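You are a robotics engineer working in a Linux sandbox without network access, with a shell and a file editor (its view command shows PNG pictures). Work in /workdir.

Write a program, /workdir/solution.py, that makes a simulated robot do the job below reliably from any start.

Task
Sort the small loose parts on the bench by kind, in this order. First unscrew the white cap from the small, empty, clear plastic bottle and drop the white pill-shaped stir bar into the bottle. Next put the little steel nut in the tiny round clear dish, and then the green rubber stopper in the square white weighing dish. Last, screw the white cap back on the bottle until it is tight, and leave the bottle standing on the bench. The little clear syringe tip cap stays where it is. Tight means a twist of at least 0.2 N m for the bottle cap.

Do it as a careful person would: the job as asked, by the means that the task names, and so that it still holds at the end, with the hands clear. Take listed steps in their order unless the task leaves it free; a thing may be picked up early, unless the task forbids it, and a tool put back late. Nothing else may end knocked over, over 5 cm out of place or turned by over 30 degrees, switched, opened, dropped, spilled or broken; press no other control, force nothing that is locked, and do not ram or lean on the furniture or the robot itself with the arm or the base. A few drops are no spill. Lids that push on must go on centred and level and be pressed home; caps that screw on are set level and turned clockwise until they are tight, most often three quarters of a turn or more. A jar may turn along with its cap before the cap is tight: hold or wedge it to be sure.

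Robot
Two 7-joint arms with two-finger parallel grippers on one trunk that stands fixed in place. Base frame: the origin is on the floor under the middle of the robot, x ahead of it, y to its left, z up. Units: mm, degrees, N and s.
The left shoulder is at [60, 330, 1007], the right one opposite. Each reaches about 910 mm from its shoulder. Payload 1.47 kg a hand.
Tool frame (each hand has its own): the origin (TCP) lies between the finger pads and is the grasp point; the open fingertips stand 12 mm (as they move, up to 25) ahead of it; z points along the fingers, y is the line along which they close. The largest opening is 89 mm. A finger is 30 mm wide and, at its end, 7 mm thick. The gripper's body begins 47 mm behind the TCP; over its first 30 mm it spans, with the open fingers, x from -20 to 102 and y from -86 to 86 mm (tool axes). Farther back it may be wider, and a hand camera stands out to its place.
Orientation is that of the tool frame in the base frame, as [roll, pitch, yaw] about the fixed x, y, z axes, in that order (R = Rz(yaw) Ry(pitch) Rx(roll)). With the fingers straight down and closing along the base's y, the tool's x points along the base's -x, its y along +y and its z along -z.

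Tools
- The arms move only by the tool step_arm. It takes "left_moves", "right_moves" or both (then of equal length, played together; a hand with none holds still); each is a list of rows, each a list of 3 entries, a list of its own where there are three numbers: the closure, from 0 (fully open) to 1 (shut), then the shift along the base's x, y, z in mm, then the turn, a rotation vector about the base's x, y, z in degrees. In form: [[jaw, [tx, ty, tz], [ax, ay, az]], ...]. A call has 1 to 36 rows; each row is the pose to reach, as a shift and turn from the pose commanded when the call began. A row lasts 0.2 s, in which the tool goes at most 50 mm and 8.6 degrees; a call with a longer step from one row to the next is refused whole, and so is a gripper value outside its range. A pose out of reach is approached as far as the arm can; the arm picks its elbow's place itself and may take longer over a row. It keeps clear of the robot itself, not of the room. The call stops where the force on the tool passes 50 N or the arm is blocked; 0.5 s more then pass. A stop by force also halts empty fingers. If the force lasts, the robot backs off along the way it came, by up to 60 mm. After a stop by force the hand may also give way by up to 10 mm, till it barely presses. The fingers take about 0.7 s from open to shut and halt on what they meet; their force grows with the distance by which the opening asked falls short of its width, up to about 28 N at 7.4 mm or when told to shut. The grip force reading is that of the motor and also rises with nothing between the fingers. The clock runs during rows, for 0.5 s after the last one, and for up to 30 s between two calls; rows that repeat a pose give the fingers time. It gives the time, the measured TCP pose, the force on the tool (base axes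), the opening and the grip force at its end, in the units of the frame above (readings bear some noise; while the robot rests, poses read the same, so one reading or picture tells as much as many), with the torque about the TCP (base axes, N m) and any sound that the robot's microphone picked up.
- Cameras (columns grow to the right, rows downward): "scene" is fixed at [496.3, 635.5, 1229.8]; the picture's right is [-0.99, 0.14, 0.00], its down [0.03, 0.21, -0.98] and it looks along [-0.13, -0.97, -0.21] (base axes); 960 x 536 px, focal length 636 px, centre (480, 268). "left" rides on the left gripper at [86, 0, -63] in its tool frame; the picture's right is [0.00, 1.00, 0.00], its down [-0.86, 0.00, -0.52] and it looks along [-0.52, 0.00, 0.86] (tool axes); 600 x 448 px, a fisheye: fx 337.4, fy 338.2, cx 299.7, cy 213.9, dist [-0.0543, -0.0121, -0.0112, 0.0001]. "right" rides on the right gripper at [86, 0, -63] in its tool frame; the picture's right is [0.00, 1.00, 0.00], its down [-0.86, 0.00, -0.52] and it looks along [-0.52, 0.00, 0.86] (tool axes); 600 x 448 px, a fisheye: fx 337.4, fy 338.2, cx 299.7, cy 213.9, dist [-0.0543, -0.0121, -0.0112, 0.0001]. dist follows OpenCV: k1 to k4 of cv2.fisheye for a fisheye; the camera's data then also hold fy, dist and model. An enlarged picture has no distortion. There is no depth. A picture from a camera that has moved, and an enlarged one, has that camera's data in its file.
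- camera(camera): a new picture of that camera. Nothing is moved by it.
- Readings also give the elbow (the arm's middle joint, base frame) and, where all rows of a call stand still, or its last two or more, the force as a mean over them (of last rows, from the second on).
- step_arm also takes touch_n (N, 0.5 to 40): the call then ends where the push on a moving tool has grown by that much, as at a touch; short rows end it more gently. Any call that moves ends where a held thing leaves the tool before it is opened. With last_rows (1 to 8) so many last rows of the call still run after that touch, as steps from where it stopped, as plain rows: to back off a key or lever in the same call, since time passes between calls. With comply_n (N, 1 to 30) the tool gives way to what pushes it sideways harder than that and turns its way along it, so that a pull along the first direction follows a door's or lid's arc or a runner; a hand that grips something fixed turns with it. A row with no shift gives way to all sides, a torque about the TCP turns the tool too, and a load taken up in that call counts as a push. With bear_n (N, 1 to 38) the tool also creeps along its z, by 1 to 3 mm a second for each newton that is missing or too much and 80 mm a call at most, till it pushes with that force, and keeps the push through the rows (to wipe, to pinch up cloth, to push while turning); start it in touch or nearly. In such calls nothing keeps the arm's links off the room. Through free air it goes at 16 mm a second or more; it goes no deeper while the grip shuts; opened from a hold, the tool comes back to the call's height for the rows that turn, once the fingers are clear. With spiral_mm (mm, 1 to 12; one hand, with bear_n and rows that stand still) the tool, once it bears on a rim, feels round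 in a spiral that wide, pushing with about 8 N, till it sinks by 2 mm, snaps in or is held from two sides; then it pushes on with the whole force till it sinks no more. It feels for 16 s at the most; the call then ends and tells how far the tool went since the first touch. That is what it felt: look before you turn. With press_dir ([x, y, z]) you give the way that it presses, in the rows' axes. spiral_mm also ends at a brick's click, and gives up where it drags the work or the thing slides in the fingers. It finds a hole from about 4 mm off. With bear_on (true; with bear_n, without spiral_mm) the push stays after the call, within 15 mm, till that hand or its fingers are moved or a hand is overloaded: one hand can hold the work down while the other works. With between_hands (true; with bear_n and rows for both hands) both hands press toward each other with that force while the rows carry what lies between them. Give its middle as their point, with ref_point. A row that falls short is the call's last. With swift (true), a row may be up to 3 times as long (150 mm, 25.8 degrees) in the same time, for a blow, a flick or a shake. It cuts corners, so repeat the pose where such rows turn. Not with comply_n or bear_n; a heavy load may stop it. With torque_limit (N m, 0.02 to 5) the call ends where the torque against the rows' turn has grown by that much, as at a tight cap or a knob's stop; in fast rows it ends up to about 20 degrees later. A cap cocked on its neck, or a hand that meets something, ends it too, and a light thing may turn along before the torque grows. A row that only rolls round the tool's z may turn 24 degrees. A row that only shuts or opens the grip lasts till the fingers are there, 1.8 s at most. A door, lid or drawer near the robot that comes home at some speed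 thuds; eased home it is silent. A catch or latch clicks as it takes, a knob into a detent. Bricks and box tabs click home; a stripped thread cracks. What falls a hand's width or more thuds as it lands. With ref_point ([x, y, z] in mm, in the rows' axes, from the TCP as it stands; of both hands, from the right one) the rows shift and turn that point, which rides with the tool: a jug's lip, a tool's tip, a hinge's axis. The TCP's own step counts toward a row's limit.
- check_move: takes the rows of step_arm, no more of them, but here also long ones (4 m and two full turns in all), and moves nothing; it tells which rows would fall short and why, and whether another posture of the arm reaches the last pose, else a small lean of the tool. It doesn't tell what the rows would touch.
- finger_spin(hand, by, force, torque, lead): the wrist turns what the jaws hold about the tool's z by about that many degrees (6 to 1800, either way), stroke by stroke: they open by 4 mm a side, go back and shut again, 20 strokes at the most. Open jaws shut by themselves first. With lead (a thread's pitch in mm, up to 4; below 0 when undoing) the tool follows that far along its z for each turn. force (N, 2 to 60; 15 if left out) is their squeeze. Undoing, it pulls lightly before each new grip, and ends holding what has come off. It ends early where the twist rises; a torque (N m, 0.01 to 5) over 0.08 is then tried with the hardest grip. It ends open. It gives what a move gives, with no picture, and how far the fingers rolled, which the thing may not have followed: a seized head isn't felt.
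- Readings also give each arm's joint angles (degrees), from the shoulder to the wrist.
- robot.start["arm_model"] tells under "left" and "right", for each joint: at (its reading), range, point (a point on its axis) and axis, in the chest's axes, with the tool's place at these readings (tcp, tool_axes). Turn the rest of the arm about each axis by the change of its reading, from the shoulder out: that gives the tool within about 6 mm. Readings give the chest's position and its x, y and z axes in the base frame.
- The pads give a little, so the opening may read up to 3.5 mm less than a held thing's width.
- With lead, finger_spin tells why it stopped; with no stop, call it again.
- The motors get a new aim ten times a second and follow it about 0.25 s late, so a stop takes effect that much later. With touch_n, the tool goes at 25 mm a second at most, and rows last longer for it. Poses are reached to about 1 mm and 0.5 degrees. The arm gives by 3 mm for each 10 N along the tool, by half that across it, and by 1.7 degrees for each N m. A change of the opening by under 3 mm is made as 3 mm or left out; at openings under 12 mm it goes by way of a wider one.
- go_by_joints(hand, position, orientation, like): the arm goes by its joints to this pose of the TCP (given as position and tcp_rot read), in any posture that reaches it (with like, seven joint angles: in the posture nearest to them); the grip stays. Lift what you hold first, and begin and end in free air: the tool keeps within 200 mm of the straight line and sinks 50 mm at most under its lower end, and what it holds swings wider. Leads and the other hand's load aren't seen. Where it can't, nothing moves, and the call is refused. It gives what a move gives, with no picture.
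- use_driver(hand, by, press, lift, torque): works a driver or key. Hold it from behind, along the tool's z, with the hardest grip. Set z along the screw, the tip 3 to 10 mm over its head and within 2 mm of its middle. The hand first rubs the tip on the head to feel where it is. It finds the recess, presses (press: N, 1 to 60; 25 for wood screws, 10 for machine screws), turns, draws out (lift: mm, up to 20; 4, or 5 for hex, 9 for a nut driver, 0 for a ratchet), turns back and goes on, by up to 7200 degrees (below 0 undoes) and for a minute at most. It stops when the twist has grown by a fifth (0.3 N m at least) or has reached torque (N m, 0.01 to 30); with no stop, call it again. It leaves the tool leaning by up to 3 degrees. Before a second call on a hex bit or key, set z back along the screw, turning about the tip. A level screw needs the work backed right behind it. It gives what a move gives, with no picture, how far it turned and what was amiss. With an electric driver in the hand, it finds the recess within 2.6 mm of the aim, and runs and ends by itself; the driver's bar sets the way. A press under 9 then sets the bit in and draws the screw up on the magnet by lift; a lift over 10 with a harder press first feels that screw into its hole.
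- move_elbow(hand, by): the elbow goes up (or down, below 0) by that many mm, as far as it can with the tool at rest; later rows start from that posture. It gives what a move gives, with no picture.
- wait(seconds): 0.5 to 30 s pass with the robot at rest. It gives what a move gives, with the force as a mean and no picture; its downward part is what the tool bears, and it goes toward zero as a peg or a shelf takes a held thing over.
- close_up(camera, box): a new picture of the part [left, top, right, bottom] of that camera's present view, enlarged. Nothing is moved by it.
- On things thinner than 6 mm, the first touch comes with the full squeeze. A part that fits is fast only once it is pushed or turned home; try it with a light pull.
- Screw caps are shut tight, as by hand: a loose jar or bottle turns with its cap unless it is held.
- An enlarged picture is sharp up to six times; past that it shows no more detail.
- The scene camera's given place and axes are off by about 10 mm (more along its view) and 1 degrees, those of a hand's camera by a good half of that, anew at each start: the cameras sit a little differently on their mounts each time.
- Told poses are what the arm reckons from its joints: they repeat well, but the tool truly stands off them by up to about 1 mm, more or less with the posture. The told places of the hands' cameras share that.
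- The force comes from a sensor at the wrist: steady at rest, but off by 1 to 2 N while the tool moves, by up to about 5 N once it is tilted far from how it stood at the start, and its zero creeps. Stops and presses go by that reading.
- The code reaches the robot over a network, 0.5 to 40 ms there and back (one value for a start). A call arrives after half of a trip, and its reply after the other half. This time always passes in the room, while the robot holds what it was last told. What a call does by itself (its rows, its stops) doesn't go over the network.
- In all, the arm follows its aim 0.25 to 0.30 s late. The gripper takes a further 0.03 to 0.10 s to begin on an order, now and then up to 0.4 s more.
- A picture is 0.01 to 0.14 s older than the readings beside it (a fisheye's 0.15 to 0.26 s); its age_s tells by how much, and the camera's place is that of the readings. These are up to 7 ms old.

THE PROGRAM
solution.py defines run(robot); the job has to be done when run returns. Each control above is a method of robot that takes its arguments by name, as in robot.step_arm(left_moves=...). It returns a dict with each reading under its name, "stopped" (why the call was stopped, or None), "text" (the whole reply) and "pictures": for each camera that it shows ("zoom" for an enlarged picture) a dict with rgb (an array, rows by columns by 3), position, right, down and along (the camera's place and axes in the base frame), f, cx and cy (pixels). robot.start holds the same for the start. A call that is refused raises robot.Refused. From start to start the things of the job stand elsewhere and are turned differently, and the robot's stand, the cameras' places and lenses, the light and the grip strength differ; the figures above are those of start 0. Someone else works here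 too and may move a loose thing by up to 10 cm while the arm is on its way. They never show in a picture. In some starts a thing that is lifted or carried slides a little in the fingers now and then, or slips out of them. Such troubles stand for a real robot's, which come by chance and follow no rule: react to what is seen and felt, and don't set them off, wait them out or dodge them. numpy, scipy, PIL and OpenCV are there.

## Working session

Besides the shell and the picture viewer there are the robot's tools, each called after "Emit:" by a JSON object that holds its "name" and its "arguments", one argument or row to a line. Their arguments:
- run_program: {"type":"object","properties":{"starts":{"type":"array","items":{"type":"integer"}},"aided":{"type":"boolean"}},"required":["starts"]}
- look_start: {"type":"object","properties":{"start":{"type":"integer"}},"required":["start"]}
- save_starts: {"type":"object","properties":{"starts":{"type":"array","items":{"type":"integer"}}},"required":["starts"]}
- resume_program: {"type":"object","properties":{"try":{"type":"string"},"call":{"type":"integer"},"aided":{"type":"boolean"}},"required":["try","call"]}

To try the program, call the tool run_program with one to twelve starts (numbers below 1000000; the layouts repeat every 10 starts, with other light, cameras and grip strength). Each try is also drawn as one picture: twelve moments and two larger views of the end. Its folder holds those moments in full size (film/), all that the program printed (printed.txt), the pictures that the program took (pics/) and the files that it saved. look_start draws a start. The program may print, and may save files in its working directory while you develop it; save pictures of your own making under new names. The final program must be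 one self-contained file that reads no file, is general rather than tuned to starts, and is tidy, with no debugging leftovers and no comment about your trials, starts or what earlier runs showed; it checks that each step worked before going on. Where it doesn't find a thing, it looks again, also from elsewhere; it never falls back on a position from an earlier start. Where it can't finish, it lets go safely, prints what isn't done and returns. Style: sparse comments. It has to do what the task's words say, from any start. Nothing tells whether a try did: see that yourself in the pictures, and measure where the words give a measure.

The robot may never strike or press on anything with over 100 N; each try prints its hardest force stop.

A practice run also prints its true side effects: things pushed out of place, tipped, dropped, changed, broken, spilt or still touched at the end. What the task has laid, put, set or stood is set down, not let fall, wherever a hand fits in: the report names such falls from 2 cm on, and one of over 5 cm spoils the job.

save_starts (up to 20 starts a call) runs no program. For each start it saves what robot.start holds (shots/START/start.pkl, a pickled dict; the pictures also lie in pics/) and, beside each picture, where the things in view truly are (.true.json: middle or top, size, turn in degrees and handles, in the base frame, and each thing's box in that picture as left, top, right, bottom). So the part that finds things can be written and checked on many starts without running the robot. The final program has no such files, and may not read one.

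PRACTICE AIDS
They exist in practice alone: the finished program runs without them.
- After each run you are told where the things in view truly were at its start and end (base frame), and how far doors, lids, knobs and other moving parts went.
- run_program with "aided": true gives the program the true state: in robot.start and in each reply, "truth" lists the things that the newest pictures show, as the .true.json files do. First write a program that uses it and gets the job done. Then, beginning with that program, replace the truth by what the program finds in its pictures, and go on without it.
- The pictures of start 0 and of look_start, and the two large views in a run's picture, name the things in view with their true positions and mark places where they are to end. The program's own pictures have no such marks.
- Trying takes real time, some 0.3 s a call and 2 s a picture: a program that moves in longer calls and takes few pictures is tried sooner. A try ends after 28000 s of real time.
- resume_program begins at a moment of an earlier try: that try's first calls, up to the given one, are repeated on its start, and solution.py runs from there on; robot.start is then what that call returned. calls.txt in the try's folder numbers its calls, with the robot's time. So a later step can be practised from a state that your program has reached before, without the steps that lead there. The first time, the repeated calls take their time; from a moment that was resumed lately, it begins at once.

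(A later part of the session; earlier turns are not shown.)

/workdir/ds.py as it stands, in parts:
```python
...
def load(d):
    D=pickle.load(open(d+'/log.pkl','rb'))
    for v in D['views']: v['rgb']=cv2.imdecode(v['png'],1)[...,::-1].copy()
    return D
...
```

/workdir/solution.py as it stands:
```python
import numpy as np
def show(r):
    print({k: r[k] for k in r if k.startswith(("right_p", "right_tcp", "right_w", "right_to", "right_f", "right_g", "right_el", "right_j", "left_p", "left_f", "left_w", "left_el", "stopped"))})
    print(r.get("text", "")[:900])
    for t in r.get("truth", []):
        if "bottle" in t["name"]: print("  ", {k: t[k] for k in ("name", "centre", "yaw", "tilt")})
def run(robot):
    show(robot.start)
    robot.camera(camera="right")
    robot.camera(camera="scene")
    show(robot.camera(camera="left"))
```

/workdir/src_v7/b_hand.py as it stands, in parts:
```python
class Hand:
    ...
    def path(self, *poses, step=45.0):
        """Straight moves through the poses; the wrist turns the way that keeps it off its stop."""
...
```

```bash
cd /workdir && sed -n 56,110p runs/044_start276/calls.txt | tr '\n' ';'; sed -n 150,300p final_v7.py
```

```text
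56 101.7 s step_arm;57 102.8 s step_arm;58 104.8 s step_arm;59 105.9 s step_arm;60 107.3 s step_arm;61 109.0 s step_arm;62 113.6 s step_arm;63 114.9 s step_arm;64 116.9 s step_arm;65 121.3 s go_by_joints;66 122.8 s step_arm;67 127.0 s step_arm;68 128.0 s wait;69 128.0 s close_up;70 132.2 s step_arm;71 135.1 s step_arm;72 136.1 s wait;73 136.1 s close_up;74 141.6 s step_arm;75 142.6 s wait;76 142.6 s close_up;77 144.0 s step_arm;78 146.3 s step_arm;79 147.5 s step_arm;80 148.5 s step_arm;81 149.2 s step_arm;82 150.4 s step_arm;83 153.2 s step_arm;84 154.2 s wait;85 154.2 s close_up;86 156.2 s step_arm;87 157.4 s step_arm;88 158.6 s step_arm;89 159.6 s step_arm;90 161.3 s step_arm;91 162.3 s wait;92 162.3 s close_up;93 165.9 s step_arm;94 170.0 s step_arm;95 171.0 s wait;96 171.0 s close_up;97 176.2 s step_arm;98 177.2 s wait;99 177.2 s close_up;100 178.5 s step_arm;101 180.9 s step_arm;102 181.6 s step_arm;103 183.0 s step_arm;104 186.9 s step_arm;105 187.9 s wait;106 187.9 s close_up;107 189.2 s step_arm;108 190.5 s step_arm;109 191.6 s step_arm;110 193.4 s step_arm;        for end, axes in map(self.within_reach, poses):
            az1, lean1 = azimuth_and_lean(axes)
            spin = wrap(az1 - az0)
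            after = wound + spin - wrap(self.outward(end) - self.outward(start))
            if abs(spin) > 10:
                spin, after = spin + wrap(after) - after, wrap(after)
            shift, swing = np.linalg.norm(end - start), np.linalg.norm(lean1 - lean0)
            rolls_only = shift < 0.01 and np.linalg.norm([lean0, lean1]) < 0.01
            n = int(np.ceil(max(1, shift / step, (abs(spin) + swing) / (20.0 if rolls_only else 8.2))))
            for k in np.arange(1, n + 1) / n:
                rows.append(Pose(start + (end - start) * k, attitude(az0 + spin * k, lean0 + (lean1 - lean0) * k)))
            start, az0, lean0, wound = end, az1, lean1, after
        return rows

    def rows(self, poses):
        return [[float(self.jaw), (position - self.aim.position).tolist(),
                 Rotation.from_matrix(axes @ self.aim.axes.T).as_rotvec(degrees=True).tolist()]
                for position, axes in poses]

    def feel(self, *poses, gap=None, step=45.0, settle=0, **options):
        """Moves; returns why it was stopped, or None."""
        if gap is not None:
            self.jaw = 1 - gap / FULL_GAP
        rows = self.path(*poses, step=step)
        return play({self: rows + rows[-1:] * settle}, **options)

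    def move(self, *poses, **options):
        for way, slack in ((poses, 4), (poses[-1:], 6)):
            if self.feel(*way, **options):
                raise Retry(f"the {self.name} hand met something")
            if np.linalg.norm(tips_of(self.pose) - tips_of(poses[-1])) < slack:
                return
        self.cramped = True
        raise Retry(f"the {self.name} hand fell short")

    def set_gap(self, gap):
        if gap:
            self.load = None
        self.feel(self.aim, gap=gap, settle=1)

    def change_posture(self, pose, like):
        orientation = Rotation.from_matrix(pose.axes).as_euler("xyz", degrees=True).tolist()
        self.state.update(self.robot.go_by_joints(hand=self.name, position=pose.position.tolist(),
                                                  orientation=orientation, like=list(like)))
        self.aim, self.cramped = self.pose, False

    def stand_up(self):
        """Goes by the joints into the usual posture, with the fingers down."""
        for x, y, z in UPRIGHT_PLACES:
            with suppress(self.robot.Refused):
                return self.change_posture(Pose(np.array([x, y * self.side, z]), self.home.axes), UPRIGHT_JOINTS)
        raise Retry(f"the {self.name} hand cannot turn upright")

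    def picture(self, centre, half):
        half = min(half, self.size.min() / 2)
        centre = np.clip(centre, half, self.size - half)
        reply = self.robot.close_up(camera=self.name, box=[int(v) for v in (*(centre - half), *(centre + half))])
        return View(reply["pictures"]["zoom"], self.gap, self.camera_offset)

    def look(self, point, half):
        """An enlarged picture that shows `half` mm to each side of the point."""
        ray = CAMERA_AXES.T @ (self.aim.axes.T @ (point - self.aim.position) - CAMERA_PLACE - self.camera_offset)
        angle = np.arctan2(np.hypot(ray[0], ray[1]), ray[2])
        self.robot.wait(seconds=0.5)  # pictures are older than the readings
        centre = self.centre + self.focal * angle * unit(bearing(ray))
        return self.picture(centre, self.focal * np.arctan2(half, np.linalg.norm(ray)))


def play(paths, **options):
    """Runs the hands' paths side by side; returns why they were stopped, or None."""
    length = max(len(p) for p in paths.values())
    paths = {hand: p + p[-1:] * (length - len(p)) for hand, p in paths.items()}
    for part in np.array_split(np.arange(length), int(np.ceil(length / 30))):
        moves = {f"{hand.name}_moves": hand.rows([p[k] for k in part]) for hand, p in paths.items()}
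        reply = next(iter(paths)).robot.step_arm(**moves, **options)
        for hand, p in paths.items():
            hand.state.update(reply)
            goal = p[part[-1]]
            if "bear_n" in options:  # the tool has crept up or down
                goal = Pose(at(goal.position, hand.pose.position[2]), goal.axes)
            there = np.linalg.norm(goal.position - hand.pose.position) < 4
            hand.aim = goal if there and not reply["stopped"] and "spiral_mm" not in options else hand.pose
        for hand in paths:
            if hand.dropped:
                raise Retry(f"the {hand.load.kind} slipped out")
        if reply["stopped"]:
            return reply["stopped"]
    return None


def fingertip(gap):
    """How far the fingertips stand ahead of the TCP."""
    return float(np.interp(gap, [0, 10, 20, 33, 50, 70, 89], [24.3, 25.2, 25.2, 24.8, 22.8, 18.5, 12.2]))


class Grid:
    """A level raster; index [i, j] runs along x and y."""

    def __init__(self, low, high, step):
        self.low, self.step = np.asarray(low, float), step
        self.shape = tuple(int(n) + 1 for n in (np.asarray(high) - self.low) / step)
        self.centre = (self.low + high) / 2

    @classmethod
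    def around(cls, centre, half, step):
        return cls(np.asarray(centre)[:2] - half, np.asarray(centre)[:2] + half, step)

    def place(self, index):
        return self.low + self.step * np.asarray(index, float)

    def index(self, xy):
        return (np.asarray(xy)[..., :2] - self.low) / self.step

    def points(self):
        return self.place(np.moveaxis(np.indices(self.shape), 0, -1))


class View:
    """An enlarged picture of a hand's camera, with the hand's pose; `offset` corrects the camera's told place."""

    def __init__(self, picture, gap, offset):
        self.rgb, self.focal = np.asarray(picture["rgb"], np.float32), picture["f"]
        camera = np.column_stack([picture["right"], picture["down"], picture["along"]])
        self.lens = np.array([[self.focal, 0, picture["cx"]], [0, self.focal, picture["cy"]], [0, 0, 1]]) @ camera.T
        self.gap, self.offset = gap, offset
        self.axes = camera @ CAMERA_AXES.T
        self.position = picture["position"] - self.axes @ CAMERA_PLACE

    @property
    def eye(self):
        return self.position + self.axes @ (CAMERA_PLACE + self.offset)

    def project(self, points):
        q = (np.asarray(points) - self.eye) @ self.lens.T
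        return q[..., :2] / np.maximum(q[..., 2:], 1e-6)

    def project_tool(self, points):
        return self.project(self.position + np.asarray(points) @ self.axes.T)

    def clear(self):
        """1 where the picture is not taken up by the hand's own fingers."""
        mask = np.ones(self.rgb.shape[:2], np.float32)
        tip, inner = fingertip(self.gap), self.gap / 2 - 1.2
        parts = (inner + 9.5, tip + 1.2, tip - 12), (inner + 16, tip - 9, -25), (95, tip - 45, -45)
        for side in (-1, 1):
            for outer, front, back in parts:
                corners = [[x, side * y, z] for x in (-16.5, 16.5) for y in (inner, outer) for z in (front, back)]
                outline = np.clip(self.project_tool(corners), -5000, 5000).astype(np.int32)
                cv2.fillConvexPoly(mask, cv2.convexHull(outline), 0)
        return mask
```

```bash
cd /workdir && sed -n 555,815p final_v7.py
```

```text
def cover(view):
    """1 where the picture shows something other than the bare bench."""
    bench, smooth = view.bench_colour(), cv2.GaussianBlur(view.rgb, (0, 0), 1)
    energy = edges_of(view.rgb, view.clear() > 0, 1.0)[1]
    marks = (smooth.mean(2) < 0.55 * bench.mean()) | (tint(smooth, bench) > 0.13) | (energy > 6)
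    marks = cv2.morphologyEx(marks.astype(np.uint8), cv2.MORPH_CLOSE, np.ones((9, 9), np.uint8))
    holes, _ = ndimage.label(marks == 0)
    marks |= (np.bincount(holes.ravel()) < (0.14 * view.focal) ** 2)[holes]
    return cv2.dilate(marks, np.ones((5, 5), np.uint8)).astype(np.float32)


class Clutter:
    """What else stands on the bench, as the space that looks covered in every picture."""

    STEP, LEVELS = 4.0, 45

    def __init__(self, views):
        self.grid = grid = Grid([300, -600], [900, 620], self.STEP)
        x = grid.points()[..., 0]
        masks = [(view, cover(view), view.clear()) for view in views]

        def votes(height, front):
            seen, covered = np.zeros(grid.shape), np.zeros(grid.shape)
            for view, marks, clear in masks:
                behind = view.eye[0] + (x - view.eye[0]) * (view.eye[2] - BENCH) / (view.eye[2] - BENCH - height)
                visible = (view.onto(clear, grid, height) > 0.99) & (behind > front)
                seen += visible
                covered += visible & (view.onto(marks, grid, height) > 0.3)
            return seen, covered

        seen, covered = votes(0, 0)
        border = (covered.sum(1) > 0.55 * seen.sum(1)) & (x[:, 0] < 530)
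        self.front = x[border, 0].max(initial=390)
        levels, self.height = np.zeros(grid.shape), np.zeros(grid.shape)
        for level, height in enumerate(np.arange(12, 136, 8.0), 1):
            seen, covered = votes(height, self.front + 6)
            solid = (covered == seen) & (x > self.front + 8) & ((seen > 1) | (levels == level - 1))
            levels += solid
            self.height[solid & (levels > 0.45 * level)] = height + 4  # the foot of a clear thing may not show
        thin = (self.height > 0) & ~ndimage.binary_opening(self.height > 0, np.ones((1, 4)))
        seams = ndimage.binary_dilation(thin.sum(0) > 15)[None] & thin
        filled = ndimage.grey_closing(np.where(seams, 0, self.height), 5)
        self.height = np.minimum(filled, np.maximum(ndimage.grey_opening(filled, 4), 28))  # what is narrow is not tall
        self.distance = None

    def doubt(self, xy, kind):
        """How far it speaks against a sighting that it lies off the bench or inside the clutter."""
        bare = self.grid.points()[self.height == 0]
        depth = np.linalg.norm(bare - xy, axis=1).min()
        return (xy[0] < self.front - 8) + 0.02 * max(0, depth - 1.3 * BULK[kind][0][0] - 14)

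    def forget(self, xy, radius):
        self.height[np.linalg.norm(self.grid.points() - xy, axis=2) < radius] = 0
        self.distance = None

    def room(self, points):
        """Distance from each point to the clutter."""
        if self.distance is None:
            free = self.height[..., None] <= self.STEP * np.arange(self.LEVELS)
            self.distance = ndimage.distance_transform_edt(free, self.STEP)
        index = np.concatenate([self.grid.index(points), (points[..., 2:] - BENCH) / self.STEP], axis=-1)
        return ndimage.map_coordinates(self.distance, np.moveaxis(index, -1, 0), order=1, mode="nearest")


def block(x, y, z):
    axes = [np.linspace(low, high, int((high - low) / 13) + 2) for low, high in (x, y, z)]
    return np.stack(np.meshgrid(*axes), -1).reshape(-1, 3)


def hand_points(gap):
    """Points over the gripper, its camera and the wrist, in tool axes."""
    tip, inner, knuckle = fingertip(gap), gap / 2, np.interp(gap, [0, 33, 89], [60, 68, 88])
    finger = np.concatenate([block((-15, 15), (inner, inner + 7), (tip - 11, tip)),
                             block((-15, 15), (inner, inner + 13), (tip - 40, tip - 11)),
                             block((-15, 15), (inner + 13, knuckle), (-50, -36))])
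    body = np.concatenate([block((-26, 36), (-51, 51), (-60, -47)), block((-26, 36), (-51, 51), (-140, -100)),
                           block((40, 114), (-13, 13), (-75, -62)), block((-59, -33), (-18, 18), (-117, -77))])
    wrist = [at(42 * unit(a), z) for a in range(0, 360, 40) for z in range(-280, -140, 25)]
    return np.concatenate([finger, finger * [1, -1, 1], body, wrist])


# Upright cylinders (radius, height) that each thing fills.
BULK = {"capped bottle": [(31, 82), (17, 112)], "bottle": [(31, 82), (12, 109)], "cap": [(17, 21)],
        "bar": [(10, 8)], "nut": [(6, 5)], "dish": [(22, 7)], "stopper": [(16, 36)], "tray": [(48, 26)]}

# middle, tips: heights of the grasp point and the fingertips; offsets: where along the tool's x the thing may lie;
# roll: the most sideways lean; pitches: the leans to choose from.
PITCHES, FLIP = range(-20, 33, 4), -28
Grip = namedtuple("Grip", "middle tips opening widths offsets roll pitches", defaults=((0,), 12, PITCHES))
GRIPS = {
    ("bar", "lying"): Grip(4, 0, 24, (6, 10), (-12,), 9),
    ("nut", "upright"): Grip(2.5, 0, 26, (3, 14), (0, -7, 7, -11, 11), 3),
    ("stopper", "upright"): Grip(30, 20, 44, (18, 29)),
    ("stopper", "inverted"): Grip(28, 17, 42, (12, 29)),
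    ("stopper", "lying"): Grip(12, 3, 44, (12, 29)),
    ("cap", "upright"): Grip(14, 6, 50, (30, 35), (0,), 0),
    ("cap", "inverted"): Grip(14, 1.5, 50, (30, 35), (-2,), 0, (FLIP,)),
    ("cap", "lying"): Grip(16.5, 1.5, 50, (30, 35), (-6,), 0, (FLIP, 0, 16)),
}

# middle, up, along: the thing's grasp point and axes in the tool frame; under: how far it reaches below that point;
# level: it was taken standing upright, with the fingers straight down.
Load = namedtuple("Load", "kind width middle up along under level")
Plan = namedtuple("Plan", "cost pose")


def least_height(axes, opening, floor):
    """The TCP's height at which the lowest corner of the fingers is `floor` over the bench."""
    return BENCH + floor + np.abs(axes[2]) @ [15, opening / 2 + 7, TIP]


def flips(axes):
    """Whether a grip leans so far back that what it holds can be set down a quarter turn over."""
    return axes[2, 0] < -0.45


class Bench:
    """What is believed to stand where, and the poses that keep clear of it."""

    def __init__(self):
        self.things, self.clutter = {}, None
        self.holding_arm = []  # the bulk of the left arm while it holds the bottle
        self.misses = []  # azimuths from which a grasp has just failed

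    def room(self, points, ignore=()):
        """Distance from each point to the nearest thing."""
        room = self.clutter.room(points)
        bulks = [(seen, *size, 26 * (kind == "tray"))
                 for kind, seen in self.things.items() if kind not in ignore for size in BULK[kind]]
        for seen, radius, height, flat in bulks + self.holding_arm:
            local = np.abs((points[..., :2] - seen.xy) @ np.column_stack([unit(seen.turn), unit(seen.turn + 90)]))
            outside = np.linalg.norm(np.maximum(0, local - flat), axis=-1) + 1.38 * flat - radius
            beside = np.maximum(outside, flat - local.max(-1))
            room = np.minimum(room, np.hypot(np.maximum(0, beside), np.maximum(0, points[..., 2] - BENCH - height)))
        return room

    def doubt(self, kind, point, eye):
        """How far the line of sight speaks against a sighting; the bottle's neck looks like other round things."""
        hidden = self.room(np.linspace(point, eye, 40)[1:20], [kind, "stopper"]).min() < 1
        at_rim = point + (eye - point) * (RIM - point[2]) / (eye[2] - point[2])
        neck = kind in ("cap", "dish") and "bottle" in self.things and apart(at_rim, self.things["bottle"].xy) < 16
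        return self.clutter.doubt(point[:2], kind) + 0.1 * hidden + neck

    def distance(self, kind, other):
        return apart(self.things[kind].xy, self.things[other].xy) if {kind, other} <= set(self.things) else np.inf

    def crowding(self, pose, points, ignore):
        """0 for a pose with room to spare, over 1 for one that may touch; low points weigh more."""
        placed = pose.position + points @ pose.axes.T
        tight = np.maximum(0, 1 - self.room(placed, ignore) / 22) ** 2
        return tight.max() + tight @ np.interp(placed[:, 2] - BENCH, [20, 60], [0.06, 0.01])

    def carry_height(self, hand, *stations):
        """The least height of the fingertips at which the load passes these (place, azimuth), if it is a low one."""
        bottom = hand.load.middle - hand.load.under * hand.load.up
        points = np.vstack([hand_points(hand.gap), bottom])
        for height in max(0, bottom[2] - TIP) + np.array([48, 85, 130]):
            poses = [hand.hover(xy, height, azimuth) for xy, azimuth in stations]
            way = hand.path(*poses, step=12)[len(hand.path(poses[0], step=12)) - 1:]
            if min(self.room(position + points @ axes.T).min() for position, axes in way) > 18:
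                return height
        return None

    def best_pose(self, hand, xy, opening, ignore, attitudes, plans_for):
        """The easiest and roomiest plan in reach, among these (azimuth, pitch, roll); `plans_for` takes tool axes."""
        outward, points, options = hand.outward(xy), hand_points(opening), []
        for azimuth, pitch, roll in attitudes:
            lean, inward = pitch * unit(azimuth) + roll * unit(azimuth + 90), abs(wrap(azimuth - outward))
            if inward < 158 and lean @ unit(outward) > -13:
                effort = 0.006 * abs(pitch) + 0.004 * max(0, -pitch) + 0.004 * abs(roll) ** 2 + 0.02 * abs(roll)
                effort += 0.0004 * abs(wrap(azimuth - hand.azimuth))
                effort += 0.0006 * max(0, inward - 90) + 0.3 * (inward > 145)
                options.append((effort, azimuth, lean))
        best = Plan(np.inf, None)
        for effort, azimuth, lean in sorted(options, key=lambda option: option[0]):
            if effort > best.cost:
                break
            for price, pose in plans_for(attitude(azimuth, lean)):
                if effort + price < best.cost and hand.reaches(pose):
                    cost = effort + price + self.crowding(pose, points, ignore)
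                    best = Plan(cost, pose) if cost < best.cost else best
        return best

    def grasp(self, hand, kind, near=None):
        """The pose to grip the thing from, with about the azimuth `near` if that is given."""
        seen = self.things[kind]
        grip = GRIPS[kind, seen.pose]

        def plans_for(axes):
            azimuth, height = azimuth_and_lean(axes)[0], least_height(axes, grip.opening, grip.tips)
            price = 0.5 * sum(abs(wrap(azimuth - miss)) < 25 for miss in self.misses)
            if kind == "cap" and seen.pose == "lying":
                price += 0.9 * (not flips(axes)) + 0.4 * (abs(wrap(azimuth - seen.turn)) > 90)
            elif kind == "cap":
                price += 0.6 * (axes[2, 2] > -0.999)
            for x in grip.offsets:
                depth = (BENCH + grip.middle - height - x * axes[2, 0]) / axes[2, 2]
                shallow = 0 if flips(axes) else max(0, depth - TIP + 0.7 * (grip.middle - grip.tips))
                pose = Pose(at(seen.xy - (axes @ [x, 0, depth])[:2], height), axes)
                if depth <= TIP:
                    yield Plan(price + 0.3 * shallow + 0.005 * abs(x - grip.offsets[0]), pose)

        if seen.pose == "lying":
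            azimuths = [a for a in (seen.turn, seen.turn + 180) if near is None or abs(wrap(a - near)) < 90]
        else:
            azimuths = range(0, 360, 10) if near is None else [near]
        attitudes = product(azimuths, grip.pitches, range(-grip.roll, grip.roll + 1, 3))
        ignore = [kind, "dish"] if self.distance(kind, "dish") < 22 else [kind]
        return self.best_pose(hand, seen.xy, grip.opening, ignore, attitudes, plans_for)

    def release(self, hand, xy, floor, tips, ignore, near=None):
        """The pose that stands the load on a floor of that height, as far as the fingertips' least height allows."""
        load = hand.load
        righting = load.kind == "cap" and not load.level

        @cache
        def next_flip(azimuth):
            pose = Pose(at(xy + 12 * unit(azimuth), BENCH + 31), attitude(azimuth, FLIP * unit(azimuth)))
            return self.crowding(pose, hand_points(50), ignore)

        def plans_for(axes):
            middle, tilt = axes @ load.middle, np.degrees(np.arccos(min(1, axes[2] @ load.up)))
            height = max(least_height(axes, load.width + 9, tips), BENCH + floor + load.under - middle[2])
            price = (0.1 if load.kind in ("cap", "stopper") else 0.003) * tilt
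            if righting:
                price += 0.5 * next_flip(round(azimuth_and_lean(axes)[0]))
            yield Plan(price, Pose(at(xy - middle[:2], height), axes))

        level = np.degrees(np.arctan2(load.up[0], -load.up[2]))
        azimuths = range(0, 360, 10) if near is None else [near]
        if righting:
            azimuths = hand.outward(xy) + np.array([-95, -85, -70, 70, 85, 95])
        attitudes = product(azimuths, [level, *PITCHES], range(-12, 13, 3))
        return self.best_pose(hand, xy, load.width + 14, ignore, attitudes, plans_for)

    def free_spot(self, near, hands, ignore=(), room=62):
        """Bare bench close to `near` that the hands reach from straight above."""
        places = Grid([self.clutter.front + 55, -450], [750, 450], 10.0).points().reshape(-1, 2)
        reach = np.max([np.linalg.norm(places - hand.shoulder[:2], axis=1) for hand in hands], axis=0)
        low, high = (self.room(np.column_stack([places, np.full(len(places), BENCH + h)]), ignore) for h in (4, 70))
        cost = 4 * np.maximum(0, room - low) + 3 * np.maximum(0, room + 23 - high)
        cost += 0.5 * np.linalg.norm(places - near, axis=1) + 0.25 * reach + 1000 * (reach > 635)
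        return places[np.argmin(cost)]

    def hold_poses(self, holder, turner, kind):
        """Poses for holding the bottle from the side, the roomiest first."""
        xy, points, plans = self.things[kind].xy, hand_points(FULL_GAP), []
        for swing in (*range(15, 61, 5), *range(-45, -14, 5)):
            heading = holder.outward(xy) + swing
            if abs(wrap(heading - turner.outward(xy))) < 110:
                pose = hold_pose(xy, heading)
                effort = 0.003 * abs(abs(swing) - 32) + 0.15 * (swing < 0)
                plans.append(Plan(effort + self.crowding(pose, points, [kind]), pose))
        return [plan.pose for plan in sorted(plans, key=lambda plan: plan.cost)]


def hold_pose(xy, heading):
    return Pose(at(xy - 8 * unit(heading), BENCH + 54), attitude(heading, 80 * unit(heading)))
```

```bash
cd /workdir && cp final_v7.py solution.py && ls; ls src; cat build.sh; cat sub.py; cat t29.py; sed -n 815,941p final_v7.py
```

```text
__pycache__
base0.py
build.sh
dev_tmp.py
dg.py
dr.py
ds.py
final_v5.py
final_v6.py
final_v7.py
geo.py
k2.py
kin.py
lv.py
mont.py
mz.py
pics
runs
shots
solution.py
src
src_v1
src_v2
src_v3
src_v4
src_v5
src_v6
src_v6pre
src_v7
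start0
sub.py
sv.pkl
t1.py
t10.py
t11.py
t12.py
t13.py
t14.py
t15.py
t16.py
t17.py
t18.py
t19.py
t2.py
t20.py
t21.py
t21b.py
t22.py
t23.py
t24.py
t25.py
t26.py
t27.py
t28.py
t29.py
t3.py
t4.py
t5.py
t6.py
t7.py
t8.py
t9.py
tr.py
v
a_head.py
b_hand.py
c_view.py
d_find.py
e_map.py
f_plan.py
g_job.py
x_mech.py
x_nut.py
x_recap.py
x_resume.py
x_stress.py
x_survey.py
z_debug.py
#!/bin/bash
cd /workdir; cat src/{a_head,b_hand,c_view,d_find,e_map,f_plan,g_job}.py > solution.py
[ "$1" = dev ] && cat src/z_debug.py >> solution.py
[ -n "$2" ] && echo "_FAULT.update($2)" >> solution.py
python3 -c "exec(open('solution.py').read())"; wc -l solution.py
def sub(p,old,new,n=1):
    p=p if '/' in p or p.endswith('.sh') else 'src/'+p+'.py'
    s=open(p).read(); assert s.count(old)>=1,(p,old); open(p,'w').write(s.replace(old,new,n))
import sys,re
for r in sys.argv[1:]:
    T=open('runs/'+r.replace('_','_start')+'/trace.txt').read().split('\n'); print('==',r)
    on=0
    for l in T:
        if 'sight(r,bottle) half 12' in l or 'sight(r,capped bottle) half 12' in l and on==-1: on=7; print(l[:110]); continue
        if l.startswith('!!!'): print(l[:100]); on=max(on,0) or -1
        elif on>0 and re.match(r'\s+\d+ t',l):
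            on-=1; m=re.search(r'(\[[^\]]*\]) az\S+ ln\S+ (g\S+) F(\[[^\]]*\]) Tz\S+ (\{[^}]*\})?',l); print('   ',*[g for g in m.groups() if g],'stop' if 'stopped' in l else '')
        elif on>0 and '~ bottle cap' in l: print(l[6:])


# The least score at which a sighting counts, and the height to look at.
SURE = {"capped bottle": (0.36, 100), "bottle": (0.34, 95), "cap": (0.36, 15), "bar": (0.44, 4), "nut": (0.38, 4),
        "dish": (0.38, 5), "tray": (0.54, 26), "stopper": (0.5, 20)}
# Heights of the floor and of the fingertips when letting go.
FLOORS = {"dish": (1, 8.5), "tray": (4, 8), None: (0, 1)}
INSIDE = {"bottle": 30, "dish": 15.5, "tray": 30}
FAR_LOOKS = [(520, 350, 300), (555, 210, 300), (520, 70, 300)]
NEAR_LOOKS = [(480, y, 210) for y in (440, 300, 160, 20)] + [(620, y, 210) for y in (20, 160, 300, 440)]
HOLD_JOINTS = {True: (50, 30, 12, 105, -125, 55, 140), False: (30, 36, -12, 104, 140, 61, -150)}
# Upright cylinders (distance behind the bottle, radius, height) that the holding arm fills.
HOLDING_ARM = [(40, 80, 75), (70, 30, 185), (110, 60, 120), (190, 55, 140), (270, 55, 160), (350, 60, 220)]
CAP_GRIP = BENCH + 122
STROKE = 60
TIGHT = 0.33  # N m, with a margin over what is asked


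class Job:
    def __init__(self, robot):
        self.robot, state = robot, dict(robot.start)
        self.hands = self.left, self.right = [Hand(robot, state, name) for name in ("left", "right")]
        self.bench, self.leads = Bench(), {}
        self.things = self.bench.things
        self.bottle = "capped bottle"
        self.heading = None  # of the left hand while it lies sideways for the bottle
        self.view, self.just_found, self.retrying = None, None, False

    # Looking

    def sweep(self, looks, calibrate=False):
        """Both cameras look straight down on the bench, each from several places."""
        views, fingers = [], {hand: [] for hand in self.hands}
        for x, y, height in looks:
            goals = [Pose(at([x, y - aside], BENCH + height), attitude(0, (25, 0))) for aside in (0, 420)]
            play({hand: hand.path(goal) + [goal] * 4 for hand, goal in zip(self.hands, goals)})
            for hand in self.hands:
                views.append(hand.picture(hand.centre - [0, 0.055 * hand.focal], 0.47 * hand.focal))
                if calibrate:
                    fingers[hand].append(hand.picture(hand.centre + [0, 0.1 * hand.focal], 0.6 * hand.focal))
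        if calibrate:
            for hand in self.hands:
                hand.camera_offset += camera_offset(fingers[hand])
        return views

    def survey(self):
        play({hand: hand.path(Pose(at([380, 380 * hand.side], 1220), hand.aim.axes), hand.home) for hand in self.hands})
        views = self.sweep(FAR_LOOKS, calibrate=True)
        clutter = Clutter(views)
        for kind in (self.bottle, "bar", "nut", "dish", "stopper", "tray"):
            self.leads[kind] = leads_in(views, kind, clutter, tumbled=False)
            if self.leads[kind] and self.leads[kind][0].score > SURE[kind][0] / 2:
                self.things[kind] = self.leads[kind].pop(0)
                clutter.forget(self.things[kind].xy, BULK[kind][0][0] * 1.3 + 10)
        self.bench.clutter = clutter

    def sight(self, hand, kind, half, around=None):
        """Looks for the thing near where it should be; returns how far from there it is, or None."""
        before = self.things.get(kind, Sighting(0, around))
        expected = before.xy if around is None else around
        least, height = SURE[kind]
        half += BULK[kind][0][0]
        self.view = hand.look(at(expected, BENCH + height), half)

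        def merit(seen):
            likely = apart(seen.xy, expected) < 8 and kind in self.things
            return seen.score + 0.12 * likely - self.bench.doubt(kind, at(seen.xy, BENCH + height), self.view.eye)

        found = sightings(self.view, expected, half + 20, np.clip(half / 220, 0.4, 0.6), kind)
        best = max(found, key=merit, default=None)
        if best is None or merit(best) < least:
            return None
        self.things[kind] = best._replace(turn=before.turn + wrap(best.turn - before.turn, 180))
        return apart(best.xy, expected)

    def watch(self, hand, xy, height, swing=0):
        """Brings the camera itself straight over the place, as nearly as the arm reaches."""
        azimuth = hand.outward(xy) + swing
        axes = attitude(azimuth, 25 * unit(azimuth))
        pose = Pose(at(xy, BENCH + height) - axes @ CAMERA_PLACE, axes)
        while not hand.reaches(pose):
            pose = Pose(pose.position - at(10 * unit(hand.outward(xy)), 0), axes)
        self.travel(hand, pose)

    def spot(self, kind, xy, height, half, swing=0):
        """Looks down on the place with the hand that is busy anyway, or else the nearer one."""
        hand = min(self.hands, key=lambda hand: apart(xy, hand.shoulder) - 300 * bool(hand.load) + 60 * hand.parked)
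        self.watch(hand, xy, height, swing)
        return self.sight(hand, kind, half, xy) is not None

    def search(self, kind):
        """Looks from higher up and from other sides, then at the other likely places, then over the whole bench."""
        self.let_go_of_bottle()
        last, self.just_found = self.things.pop(kind, None), kind
        looks = [(280, 60), (340, 190), (280, 150, 100), (280, 150, -100)]
        if last and any(self.spot(kind, last.xy, *look) for look in looks):
            return
        for looks in (None, FAR_LOOKS, NEAR_LOOKS):
            if looks:
                self.withdraw()
                self.leads[kind] = leads_in(self.sweep(looks), kind, self.bench.clutter)
            while self.leads.get(kind):
                if self.spot(kind, self.leads[kind].pop(0).xy, 280, 60):
                    return
        raise Failed(f"the {kind} is nowhere to be seen")

    def known(self, kind):
        return kind in self.things and self.things[kind].score > 0

    def locate(self, kind):
        if not self.known(kind):
            self.search(kind)

    def inspect(self, kind):
        if not (self.known(kind) and self.spot(kind, self.things[kind].xy, 280, 45)):
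            self.search(kind)

    def confirm(self, hand, kind, half):
        """Checks that the thing is still in its place, unless it was only just seen from elsewhere."""
        moved, excused, self.just_found = self.sight(hand, kind, half), self.just_found == kind, None
        if moved is None and not excused:
            self.search(kind)
            raise Retry(f"the {kind} was not seen in its place")
        if moved and moved > 12:
            raise Retry(f"the {kind} has moved")

    # Moving
```

```bash
cd /workdir && sed -n 1,150p final_v7.py; grep -ln "Clutter" t*.py
```

```text
"""Sorts the loose parts on the bench: stir bar into the bottle, nut and stopper into their dishes."""
from collections import namedtuple
from contextlib import suppress
from functools import cache, partial
from itertools import product

import cv2
import numpy as np
from scipy import ndimage
from scipy.spatial.transform import Rotation

BENCH = 900.0
TRAVEL = 160.0  # fingertips over the bench between places
TIP = 25.0  # fingertips ahead of the TCP
RIM = BENCH + 109
FULL_GAP = 89.0
WRIST_BACK, WRIST_ASIDE, WRIST_REACH = 247.0, 76.0, 640.0
CAMERA_PLACE = np.array([86.0, 0.0, -63.0])
CAMERA_AXES = np.column_stack([[0, 1, 0], [-0.8559, 0, -0.5171], [-0.5171, 0, 0.8559]])
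HOMES = {"left": (380.0, 400, 1150), "right": (330.0, -500, 1180)}
UPRIGHT_JOINTS = (20, -15, 0, 105, 0, 90, -90)
UPRIGHT_PLACES = [(400.0, 200, 1170), (430.0, 120, 1200), (400.0, 260, 1200)]
UP = np.array([0.0, 0.0, 1.0])

Pose = namedtuple("Pose", "position axes")


class Retry(Exception):
    """A step went wrong and can be begun again."""


class Failed(Exception):
    """The job cannot be finished."""


def unit(degrees):
    return np.array([np.cos(np.radians(degrees)), np.sin(np.radians(degrees))])


def bearing(v):
    return float(np.degrees(np.arctan2(v[1], v[0])))


def wrap(degrees, period=360.0):
    return (degrees + period / 2) % period - period / 2


def apart(a, b):
    return float(np.linalg.norm(np.asarray(a)[:2] - np.asarray(b)[:2]))


def at(xy, z):
    return np.array([xy[0], xy[1], z], float)


def turn(rotvec):
    return Rotation.from_rotvec(rotvec, degrees=True).as_matrix()


def attitude(azimuth, lean=(0.0, 0.0)):
    """Tool axes with the camera towards `azimuth` and the fingers swung from straight down by `lean` in x and y."""
    x = at(unit(azimuth), 0)
    return turn([lean[1], -lean[0], 0]) @ np.column_stack([x, np.cross(-UP, x), -UP])


def azimuth_and_lean(axes):
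    z = axes[:, 2]
    lean = unit(bearing(z)) * np.degrees(np.arctan2(np.hypot(z[0], z[1]), -z[2]))
    return bearing(turn([-lean[1], lean[0], 0]) @ axes[:, 0]), lean


def raised(pose, by):
    return Pose(pose.position + by * UP, pose.axes)


def tips_of(pose):
    return pose.position + TIP * pose.axes[:, 2]


class Hand:
    """One arm with its camera, moved in absolute poses."""

    def __init__(self, robot, state, name):
        self.robot, self.state, self.name = robot, state, name
        self.side = 1 if name == "left" else -1
        self.shoulder = np.array([60.0, 330.0 * self.side, 1007.0])
        self.home = Pose(np.array(HOMES[name]), attitude(-90 * self.side))
        lens = robot.start["pictures"][name]
        self.focal, self.centre = lens["f"], np.array([lens["cx"], lens["cy"]])
        self.size = np.array(lens["rgb"].shape[1::-1])
        self.camera_offset = np.zeros(3)
        self.jaw = 1 - self.gap / FULL_GAP
        self.aim, self.load, self.cramped = self.pose, None, False

    def read(self, key):
        return self.state[f"{self.name}_{key}"]

    @property
    def pose(self):
        axes = Rotation.from_euler("xyz", self.read("tcp_rot"), degrees=True).as_matrix()
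        return Pose(np.array(self.read("position"), float), axes)

    @property
    def azimuth(self):
        return azimuth_and_lean(self.aim.axes)[0]

    @property
    def gap(self):
        return self.read("finger_gap")

    @property
    def twist(self):
        return self.read("torque")[2]

    @property
    def parked(self):
        return apart(self.aim.position, self.home.position) < 5

    @property
    def dropped(self):
        return bool(self.load) and self.gap < 0.5 * self.load.width

    def outward(self, xy):
        return bearing(np.asarray(xy)[:2] - self.shoulder[:2])

    def reaches(self, pose, slack=0):
        """Whether the elbow stays bent; once stretched out it may fold the wrong way."""
        x, y, z = pose.axes.T @ (self.shoulder - pose.position)
        return np.hypot(np.hypot(x, y) - WRIST_ASIDE, z + WRIST_BACK) <= WRIST_REACH + slack

    def within_reach(self, pose):
        """Leans the tool outward about its fingertips, no more than the reach demands."""
        tips, (azimuth, lean) = tips_of(pose), azimuth_and_lean(pose.axes)
        for more in range(1, 62):
            if self.reaches(pose, slack=2):
                break
            axes = attitude(azimuth, lean + more * unit(self.outward(tips)))
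            pose = Pose(tips - TIP * axes[:, 2], axes)
        return pose

    def hover(self, xy, height, azimuth):
        return self.within_reach(Pose(at(xy, BENCH + height + TIP), attitude(azimuth)))

    def path(self, *poses, step=45.0):
        """Straight moves through the poses; the wrist turns the way that keeps it off its stop."""
        start, (az0, lean0) = self.aim.position, azimuth_and_lean(self.aim.axes)
        wound = self.side * self.read("joint angles")[6]
        wound += wrap(az0 - self.outward(start) - wound)
        rows = []
        for end, axes in map(self.within_reach, poses):
t13.py
t18.py
t19.py
t2.py
t21.py
t21b.py
t26.py
t28.py
t3.py
t8.py
```

```bash
cd /workdir && cat t28.py; echo -----; cat t26.py; echo ----; cat src/z_debug.py; echo ---; cat src/x_survey.py; cat lv.py
```

```text
from t18 import *
for r in ('036_start125','036_start245','032_start239'):
    vs=survey_views(r); c=Clutter(vs)
    print(r,[(k,[(round(s.score,2),s.xy.round().tolist()) for s in leads_in(vs,k,c,False)[:2]]) for k in ("capped bottle","nut","tray")])
-----
# t26.py: raw survey sightings for all logged surveys -> sv.pkl
import sys,glob,os,json; from t18 import *
from multiprocessing import Pool
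KINDS=("capped bottle","bar","nut","dish","stopper","tray")
def one(r):
    try:
        L=log(r)['views']
        if len(L)<12 or L[0]['tag']!='survey' or L[11]['tag']!='survey': return None
        vs=survey_views(r); c=Clutter(vs); out={}
        for k in KINDS:
            out[k]=[(i,s.score,s.xy,s.turn,s.pose,c.doubt(s.xy,k)) for i,v in enumerate(vs) for s in sightings(v,v.eye,250,0.7,k,False)]
        return r,out
    except Exception as e: return r,repr(e)
if __name__=='__main__':
    rs=sorted(os.path.basename(os.path.dirname(p)) for p in glob.glob('runs/*/log.pkl'))
    rs=[r for r in rs if int(r[:3])>=22]
    print(len(rs))
    with Pool(os.cpu_count()) as p: R=[x for x in p.map(one,rs,1) if x]
    pickle.dump(R,open('sv.pkl','wb')); print(len(R),[x for x in R if isinstance(x[1],str)])
----


# ---------- development only ----------
import pickle, time, traceback, functools
_LOG, _TXT, _TR, _CTX, _JOB, _CNT = [], [], {}, [], [], {}
_FAULT = {}
_N = {'capped bottle':'bottle cap','bottle':'plastic bottle','cap':'bottle cap','bar':'magnetic stir bar','nut':'steel nut','dish':'small clear dish','stopper':'rubber stopper','tray':'weighing dish'}
class _Spy:
    def __init__(self, r): self._r, self.start, self.Refused, self.clock = r, r.start, r.Refused, 0; self.note(r.start)
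    def note(self, rep):
        self.clock = rep.get('clock', self.clock)
        for t in rep.get('truth', []) or []:
            if t['name'] in _N.values() or t['name'] == 'syringe tip cap':
                o = _TR.get(t['name']); _TR[t['name']] = t
                if o and np.linalg.norm(np.subtract(o['centre'], t['centre'])) > 1.8: _TXT.append(f"        ~ {t['name']} {t['centre']} yaw {t['yaw']} tilt {t['tilt']}")
    def __getattr__(self, n):
        def f(**k):
            if n == 'step_arm' and _JOB:
                for hand in _JOB[0].hands:
                    rows = k.get(hand.name + '_moves')
                    if rows and hand.load and hand.pose.position[2] + max(r[1][2] for r in rows) > 965 and 'touch_n' not in k and len(rows) > 3 and rows[-1][1][2] > -20:
                        c = _CNT[hand.load.kind] = _CNT.get(hand.load.kind, 0) + 1
                        if c in _FAULT.get('drop', {}).get(hand.load.kind, ()) and ('set_down' in _CTX or 'over_bottle' in _CTX or _CTX[-1] == 'drop_bar'):
                            _TXT.append('!!! TEST drop ' + hand.load.kind)
                            m = max(2, len(rows) * 2 // 3); j = max(0, 1 - (hand.gap + 10) / 89)
                            k[hand.name + '_moves'] = [[j if m - 2 <= i < m + 1 else r[0], r[1], r[2]] for i, r in enumerate((rows[:m] + [rows[m - 1]] * 5))]
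                        elif c in _FAULT.get('drop', {}).get(hand.load.kind, ()): _CNT[hand.load.kind] -= 1
            rep = getattr(self._r, n)(**k)
            if n == 'wait': pass
            elif n == 'close_up':
                p = rep['pictures']['zoom']
                _LOG.append(dict({a: b for a, b in p.items() if a != 'rgb'}, png=cv2.imencode('.png', p['rgb'][..., ::-1])[1], h=k['camera'], gap=self.state[k['camera'] + '_finger_gap'], tag=_CTX[-1] if _CTX else '', ctx='/'.join(_CTX), clock=self.clock))
            else:
                for h in ('left', 'right'):
                    if h + '_moves' in k or k.get('hand') == h:
                        az, ln = azimuth_and_lean(Rotation.from_euler('xyz', rep[h + '_tcp_rot'], degrees=True).as_matrix())
                        ex = [l for l in rep['text'].split('\n') if l and not l.startswith(('left', 'right', 'chest', 'clock', 'stopped'))]
                        _TXT.append(f"    {self.n} t{rep['clock']} {n[:2]} {h[0]} {rep[h+'_position']} az{az:.0f} ln{np.linalg.norm(ln):.0f} g{rep[h+'_finger_gap']} F{rep[h+'_wrist_force']} Tz{rep[h+'_torque'][2]} {({a:b for a,b in k.items() if 'moves' not in a} or '') if n=='step_arm' else ''} {(rep['stopped'] or '')[:130]} {ex or ''}")
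            self.note(rep); self.n += 1
            for hand in _JOB[0].hands if _JOB and n == 'step_arm' else ():
                t = [t for t in rep.get('truth', []) if hand.load and t['name'] == _N[hand.load.kind]]
                if t and rep[hand.name + '_finger_gap'] > 2:
                    o = Rotation.from_euler('xyz', rep[hand.name + '_tcp_rot'], degrees=True).as_matrix().T @ (np.array(t[0]['centre']) - rep[hand.name + '_position'])
                    b = _CNT.setdefault(id(hand.load), [o, hand.load])
                    if np.linalg.norm(o - b[0]) > 1.9: _TXT.append(f'!!! SLID {hand.load.kind} {(o - b[0]).round(1)}'); b[0] = o
            if n == 'close_up': _LOG[-1]['truth'] = dict(_TR)
            return rep
        return f
    n = 1
def _wrap(name):
    f = getattr(Job, name)
    @functools.wraps(f)
    def g(self, *a, **k):
        lab = name + '(' + ','.join(x.name[0] if isinstance(x, Hand) else x for x in a if isinstance(x, (str, Hand))) + ')'
        if name not in ('sight', 'approach'): _TXT.append(lab)
        _CTX.append(name)
        if name in ('approach', 'hold_bottle'):
            q = self.bottle if name == 'hold_bottle' else a[1]
            if q in _FAULT.get('shift', ()) and q in self.things and ('shift', q) not in _CNT:
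                _CNT['shift', q] = 1; rs = np.random.RandomState(int(self.things[q].xy[0] * 100)); d = rs.uniform(50, 100) * unit(rs.uniform(0, 360))
                self.things[q] = self.things[q]._replace(xy=self.things[q].xy + d); _TXT.append(f'!!! TEST shift {q} {d.round()}')
        try:
            if name == 'sight': exp = self.things[a[1]].xy if len(a) < 4 else a[3]
            r = f(self, *a, **k)
            if name == 'sight':
                if a[1] == 'cap' and _FAULT.get('flip') and 'flip' not in _CNT and r is not None: self.things['cap'] = self.things['cap']._replace(pose='inverted')
                s = self.things.get(a[1]); t = _TR.get(_N[a[1]]); _LOG[-1].update(name=a[1], half=a[2], exp=exp, res=r, seen=tuple(s) if s else None, off=a[0].camera_offset)
                _TXT.append(f"  #{len(_LOG)-1} {lab} half {a[2]} -> " + ('NONE' if r is None else f"moved {r:.1f} score {s.score:.2f} {s.xy.round(1)} {s.pose} turn {s.turn:.0f}" + (f" err {(s.xy - t['centre'][:2]).round(1)}" if t else '')))
            if name == 'pick' and a[1] == 'cap': _CNT['flip'] = 1
            if name == 'survey':
                _TXT.append('  ' + ' '.join(f"{q}:{s.score:.2f}{s.xy.round()}/{self.leads[q][0].score if self.leads.get(q) else 0:.2f}" for q, s in self.things.items()) + f' front {self.bench.clutter.front} cam {self.left.camera_offset.round(1)} {self.right.camera_offset.round(1)}')
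            return r
        except Retry as e:
            if not getattr(e, 'seen', 0): e.seen = 1; _TXT.append(f'!!! {e}')
            raise
        finally: _CTX.pop()
    setattr(Job, name, g)
for _n in ('survey', 'sight', 'search', 'approach', 'pick', 'set_down', 'put', 'drop_bar', 'hold_bottle', 'over_bottle', 'unscrew', 'screw_on', 'recover', 'take_cap_off', 'seat_cap', 'tighten', 'let_go_safely'):
    if hasattr(Job, _n): _wrap(_n)
_ch = Bench.carry_height
def _c(self, hand, *st):
    h = _ch(self, hand, *st); _TXT.append(f'  carry{len(st)} {h}'); return h
Bench.carry_height = _c
_hc = unevenness
def unevenness(*a):
    r = _hc(*a); _TXT.append(f'  uneven {r:.3f}'); return r - (1 if _FAULT.get('peer') and 2 <= _CNT.setdefault('u', [0]).__iadd__([0]).__len__() - 1 <= 5 else 0)
_init = Job.__init__
def _i(self, robot): _init(self, robot); robot.state = self.left.state; _JOB.append(self)
Job.__init__ = _i
_run = run
def run(robot):
    t0 = time.time()
    try: _run(_Spy(robot))
    except Exception as e: _TXT.append(traceback.format_exc()); print('EXC', repr(e)[:200])
    finally:
        _TXT.append(f'real {time.time()-t0:.0f}')
        open('trace.txt', 'w').write('\n'.join(_TXT) + '\n'); pickle.dump(dict(views=_LOG, truth=_TR), open('log.pkl', 'wb'))
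_seat = Job.seat_cap
def _s(self):
    mode = next((m for p, m in _FAULT.get('seat', {}).items() if apart(p, self.things[self.bottle].xy) < 10), None)
    if mode is None or 'seat' in _CNT: return _seat(self)
    _CNT['seat'] = 1; right = self.right
    self.hold_bottle(); self.fetch("cap", "bottle"); self.hold_bottle()
    if mode[0] == 'slide':
        _TXT.append(f'!!! TEST wrong idea of the grip {mode}'); right.load = right.load._replace(middle=right.load.middle + mode[1]); return _seat(self)
    azimuth = self.heading + STROKE / 2; axes = attitude(azimuth)
    xy = self.over_bottle(azimuth) + (axes @ mode[1])[:2]
    right.move(Pose(at(xy, 1055), axes), step=20); right.feel(Pose(at(xy, 1030), axes), touch_n=3)
    _TXT.append(f'!!! TEST let go on the rim {mode}'); self.note_cap(on=True)
Job.seat_cap = _s
---
import pickle,time
def run(robot):
    st=dict(robot.start); L=Hand(robot,st,'left'); R=Hand(robot,st,'right'); log=[]; TR={}
    def snap(h,tag,box):
        r=robot.close_up(camera=h.name,box=list(box)); p=r['pictures']['zoom']
        for t in r['truth']: TR[t['name']]=t
        log.append(dict({k:v for k,v in p.items() if k!='rgb'},png=cv2.imencode('.png',p['rgb'][...,::-1])[1],p=h.position,R=h.axes,gap=h.gap,h=h.name,tag=tag,joints=h.read('joint angles')))
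    s=play({L:L.path([400,330,1240]),R:R.path([400,-330,1240])})
    s2=play({L:L.path(axes=attitude(-90)),R:R.path(axes=attitude(90))})
    A=attitude(0,(22,0))
    for x,y in((490,350),(560,210),(490,70)):
        a,b=L.path([x,y,1240],A),R.path([x,y-420,1240],A)
        s3=play({L:a+a[-1:]*2,R:b+b[-1:]*2})
        if s or s2 or s3: print(s,s2,s3)
        for h in(L,R): snap(h,'survey',(118,4,482,368))
    pickle.dump(dict(views=log,truth=TR),open('log.pkl','wb'))
# lv.py out cols width run:idx ... : montage of logged views, with found (red) and true (green) outlines
import sys,pickle,cv2,numpy as np
import importlib.util
ns={}; exec(''.join(open(f'/workdir/src/{p}.py').read() for p in 'a_head b_hand c_view d_find e_map f_plan'.split()),ns); globals().update({k:v for k,v in ns.items() if not k.startswith('__')})
N={'capped bottle':'bottle cap','capped':'bottle cap','bottle':'plastic bottle','cap':'bottle cap','bar':'magnetic stir bar','nut':'steel nut','dish':'small clear dish','stopper':'rubber stopper','tray':'weighing dish'}
_c={}
def log(run):
    if run not in _c: _c[run]=pickle.load(open(f'/workdir/runs/{run}/log.pkl','rb'))
    return _c[run]
def view(d):
    p=dict(d,rgb=cv2.imdecode(d['png'],1)[...,::-1]); return View(p,d['gap'],np.array(d.get('off',np.zeros(3))))
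def draw(d,marks=True):
    v=view(d); im=cv2.imdecode(d['png'],1).copy(); k=d.get('name')
    if k and k!='stopper' and marks:
        t=d['truth'].get(N[k]); L=[]
        if t: L.append((t['centre'][:2],t['yaw'],(0,200,0)))
        if d.get('res') is not None: L.append((d['seen'][1],d['seen'][2],(0,0,255)))
        for xy,a,col in L:
            ps=d['seen'][3] if d.get('res') is not None else 'lying' if k=='bar' else 'upright'; ray=at(xy,900)-v.eye
            for h,f,w in SHAPES[k,ps].outlines:
                p=f(complex(*ray[:2])/ray[2]/np.exp(1j*np.radians(a)))[0]; q=p[::25]*np.exp(1j*np.radians(a))
                for u in v.project(np.column_stack([xy[0]+q.real,xy[1]+q.imag,np.full(len(q),900+h)])): cv2.circle(im,tuple(int(x) for x in np.clip(u,-9999,9999)),1,col,-1)
    return im
def montage(out,ims,cols,w):
    ims=[cv2.resize(i,(w,w),interpolation=cv2.INTER_AREA) for i in ims]
    while len(ims)%cols: ims.append(np.zeros_like(ims[0]))
    cv2.imwrite(f'/workdir/v/{out}.png',np.vstack([np.hstack(ims[i:i+cols]) for i in range(0,len(ims),cols)]))
if __name__=='__main__':
    out,cols,w=sys.argv[1],int(sys.argv[2]),int(sys.argv[3]); ims=[]
    for a in sys.argv[4:]:
        run,ix=a.split(':'); run=run.replace('_','_start')
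        for i in ix.split(','):
            im=draw(log(run)['views'][int(i)],not out.endswith('raw')); cv2.putText(im,f'{a.split(":")[0]}:{i}',(5,25),0,0.8,(255,0,0),2); ims.append(im)
    montage(out,ims,cols,w)
```

```bash
cd /workdir && grep -l "in the way\|met something\|landed on something" runs/*/printed.txt | while read f; do echo "$f: $(grep -c 'in the way' $f) $(grep -c 'met something' $f) $(grep -c 'landed on' $f)"; done; ls shots | head -50; python3 -c "
import json
t=json.load(open('shots/6/pics/000_scene.true.json')) if __import__('os').path.exists('shots/6/pics/000_scene.true.json') else None
print(t if t is None else [ (x['name'],x.get('centre'),x.get('size')) for x in (t if isinstance(t,list) else t['things'])])
"
```

```text
runs/019_start110/printed.txt: 0 0 1
runs/019_start121/printed.txt: 0 0 3
runs/021_start132/printed.txt: 0 0 6
runs/030_start216/printed.txt: 0 1 0
runs/031_start216/printed.txt: 0 1 0
runs/044_start276/printed.txt: 1 0 0
0
1
10
11
12
13
14
15
16
17
18
19
2
20
21
22
23
24
25
26
27
28
29
3
30
31
32
33
34
35
36
37
38
39
4
40
41
42
43
44
45
46
47
48
49
5
50
51
52
53
[('plastic bottle', [553.0, -168.0, 954.0], [62.0, 62.0, 109.0]), ('magnetic stir bar', [649.0, 78.0, 904.0], [18.0, 8.0, 8.0]), ('steel nut', [527.0, 176.0, 902.0], [12.0, 11.0, 5.0]), ('small clear dish', [671.0, -99.0, 903.0], [43.0, 43.0, 7.0]), ('rubber stopper', [505.0, 9.0, 918.0], [27.0, 27.0, 36.0]), ('weighing dish', [558.0, -294.0, 913.0], [75.0, 75.0, 26.0]), ('tube cap', [541.0, 310.0, 993.0], [36.0, 36.0, 12.0]), ('bottle cap', [553.0, -168.0, 1002.0], [33.0, 33.0, 21.0]), ('sample tube', [541.0, 310.0, 948.0], [30.0, 28.0, 96.0]), ('syringe tip cap', [590.0, 128.0, 908.0], [12.0, 12.0, 16.0]), ('glass beaker', [608.0, 363.0, 945.0], [74.0, 72.0, 89.0]), ('run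 key', [714.0, 221.0, 945.0], None), ('stop key', [714.0, 245.0, 945.0], None)]
```

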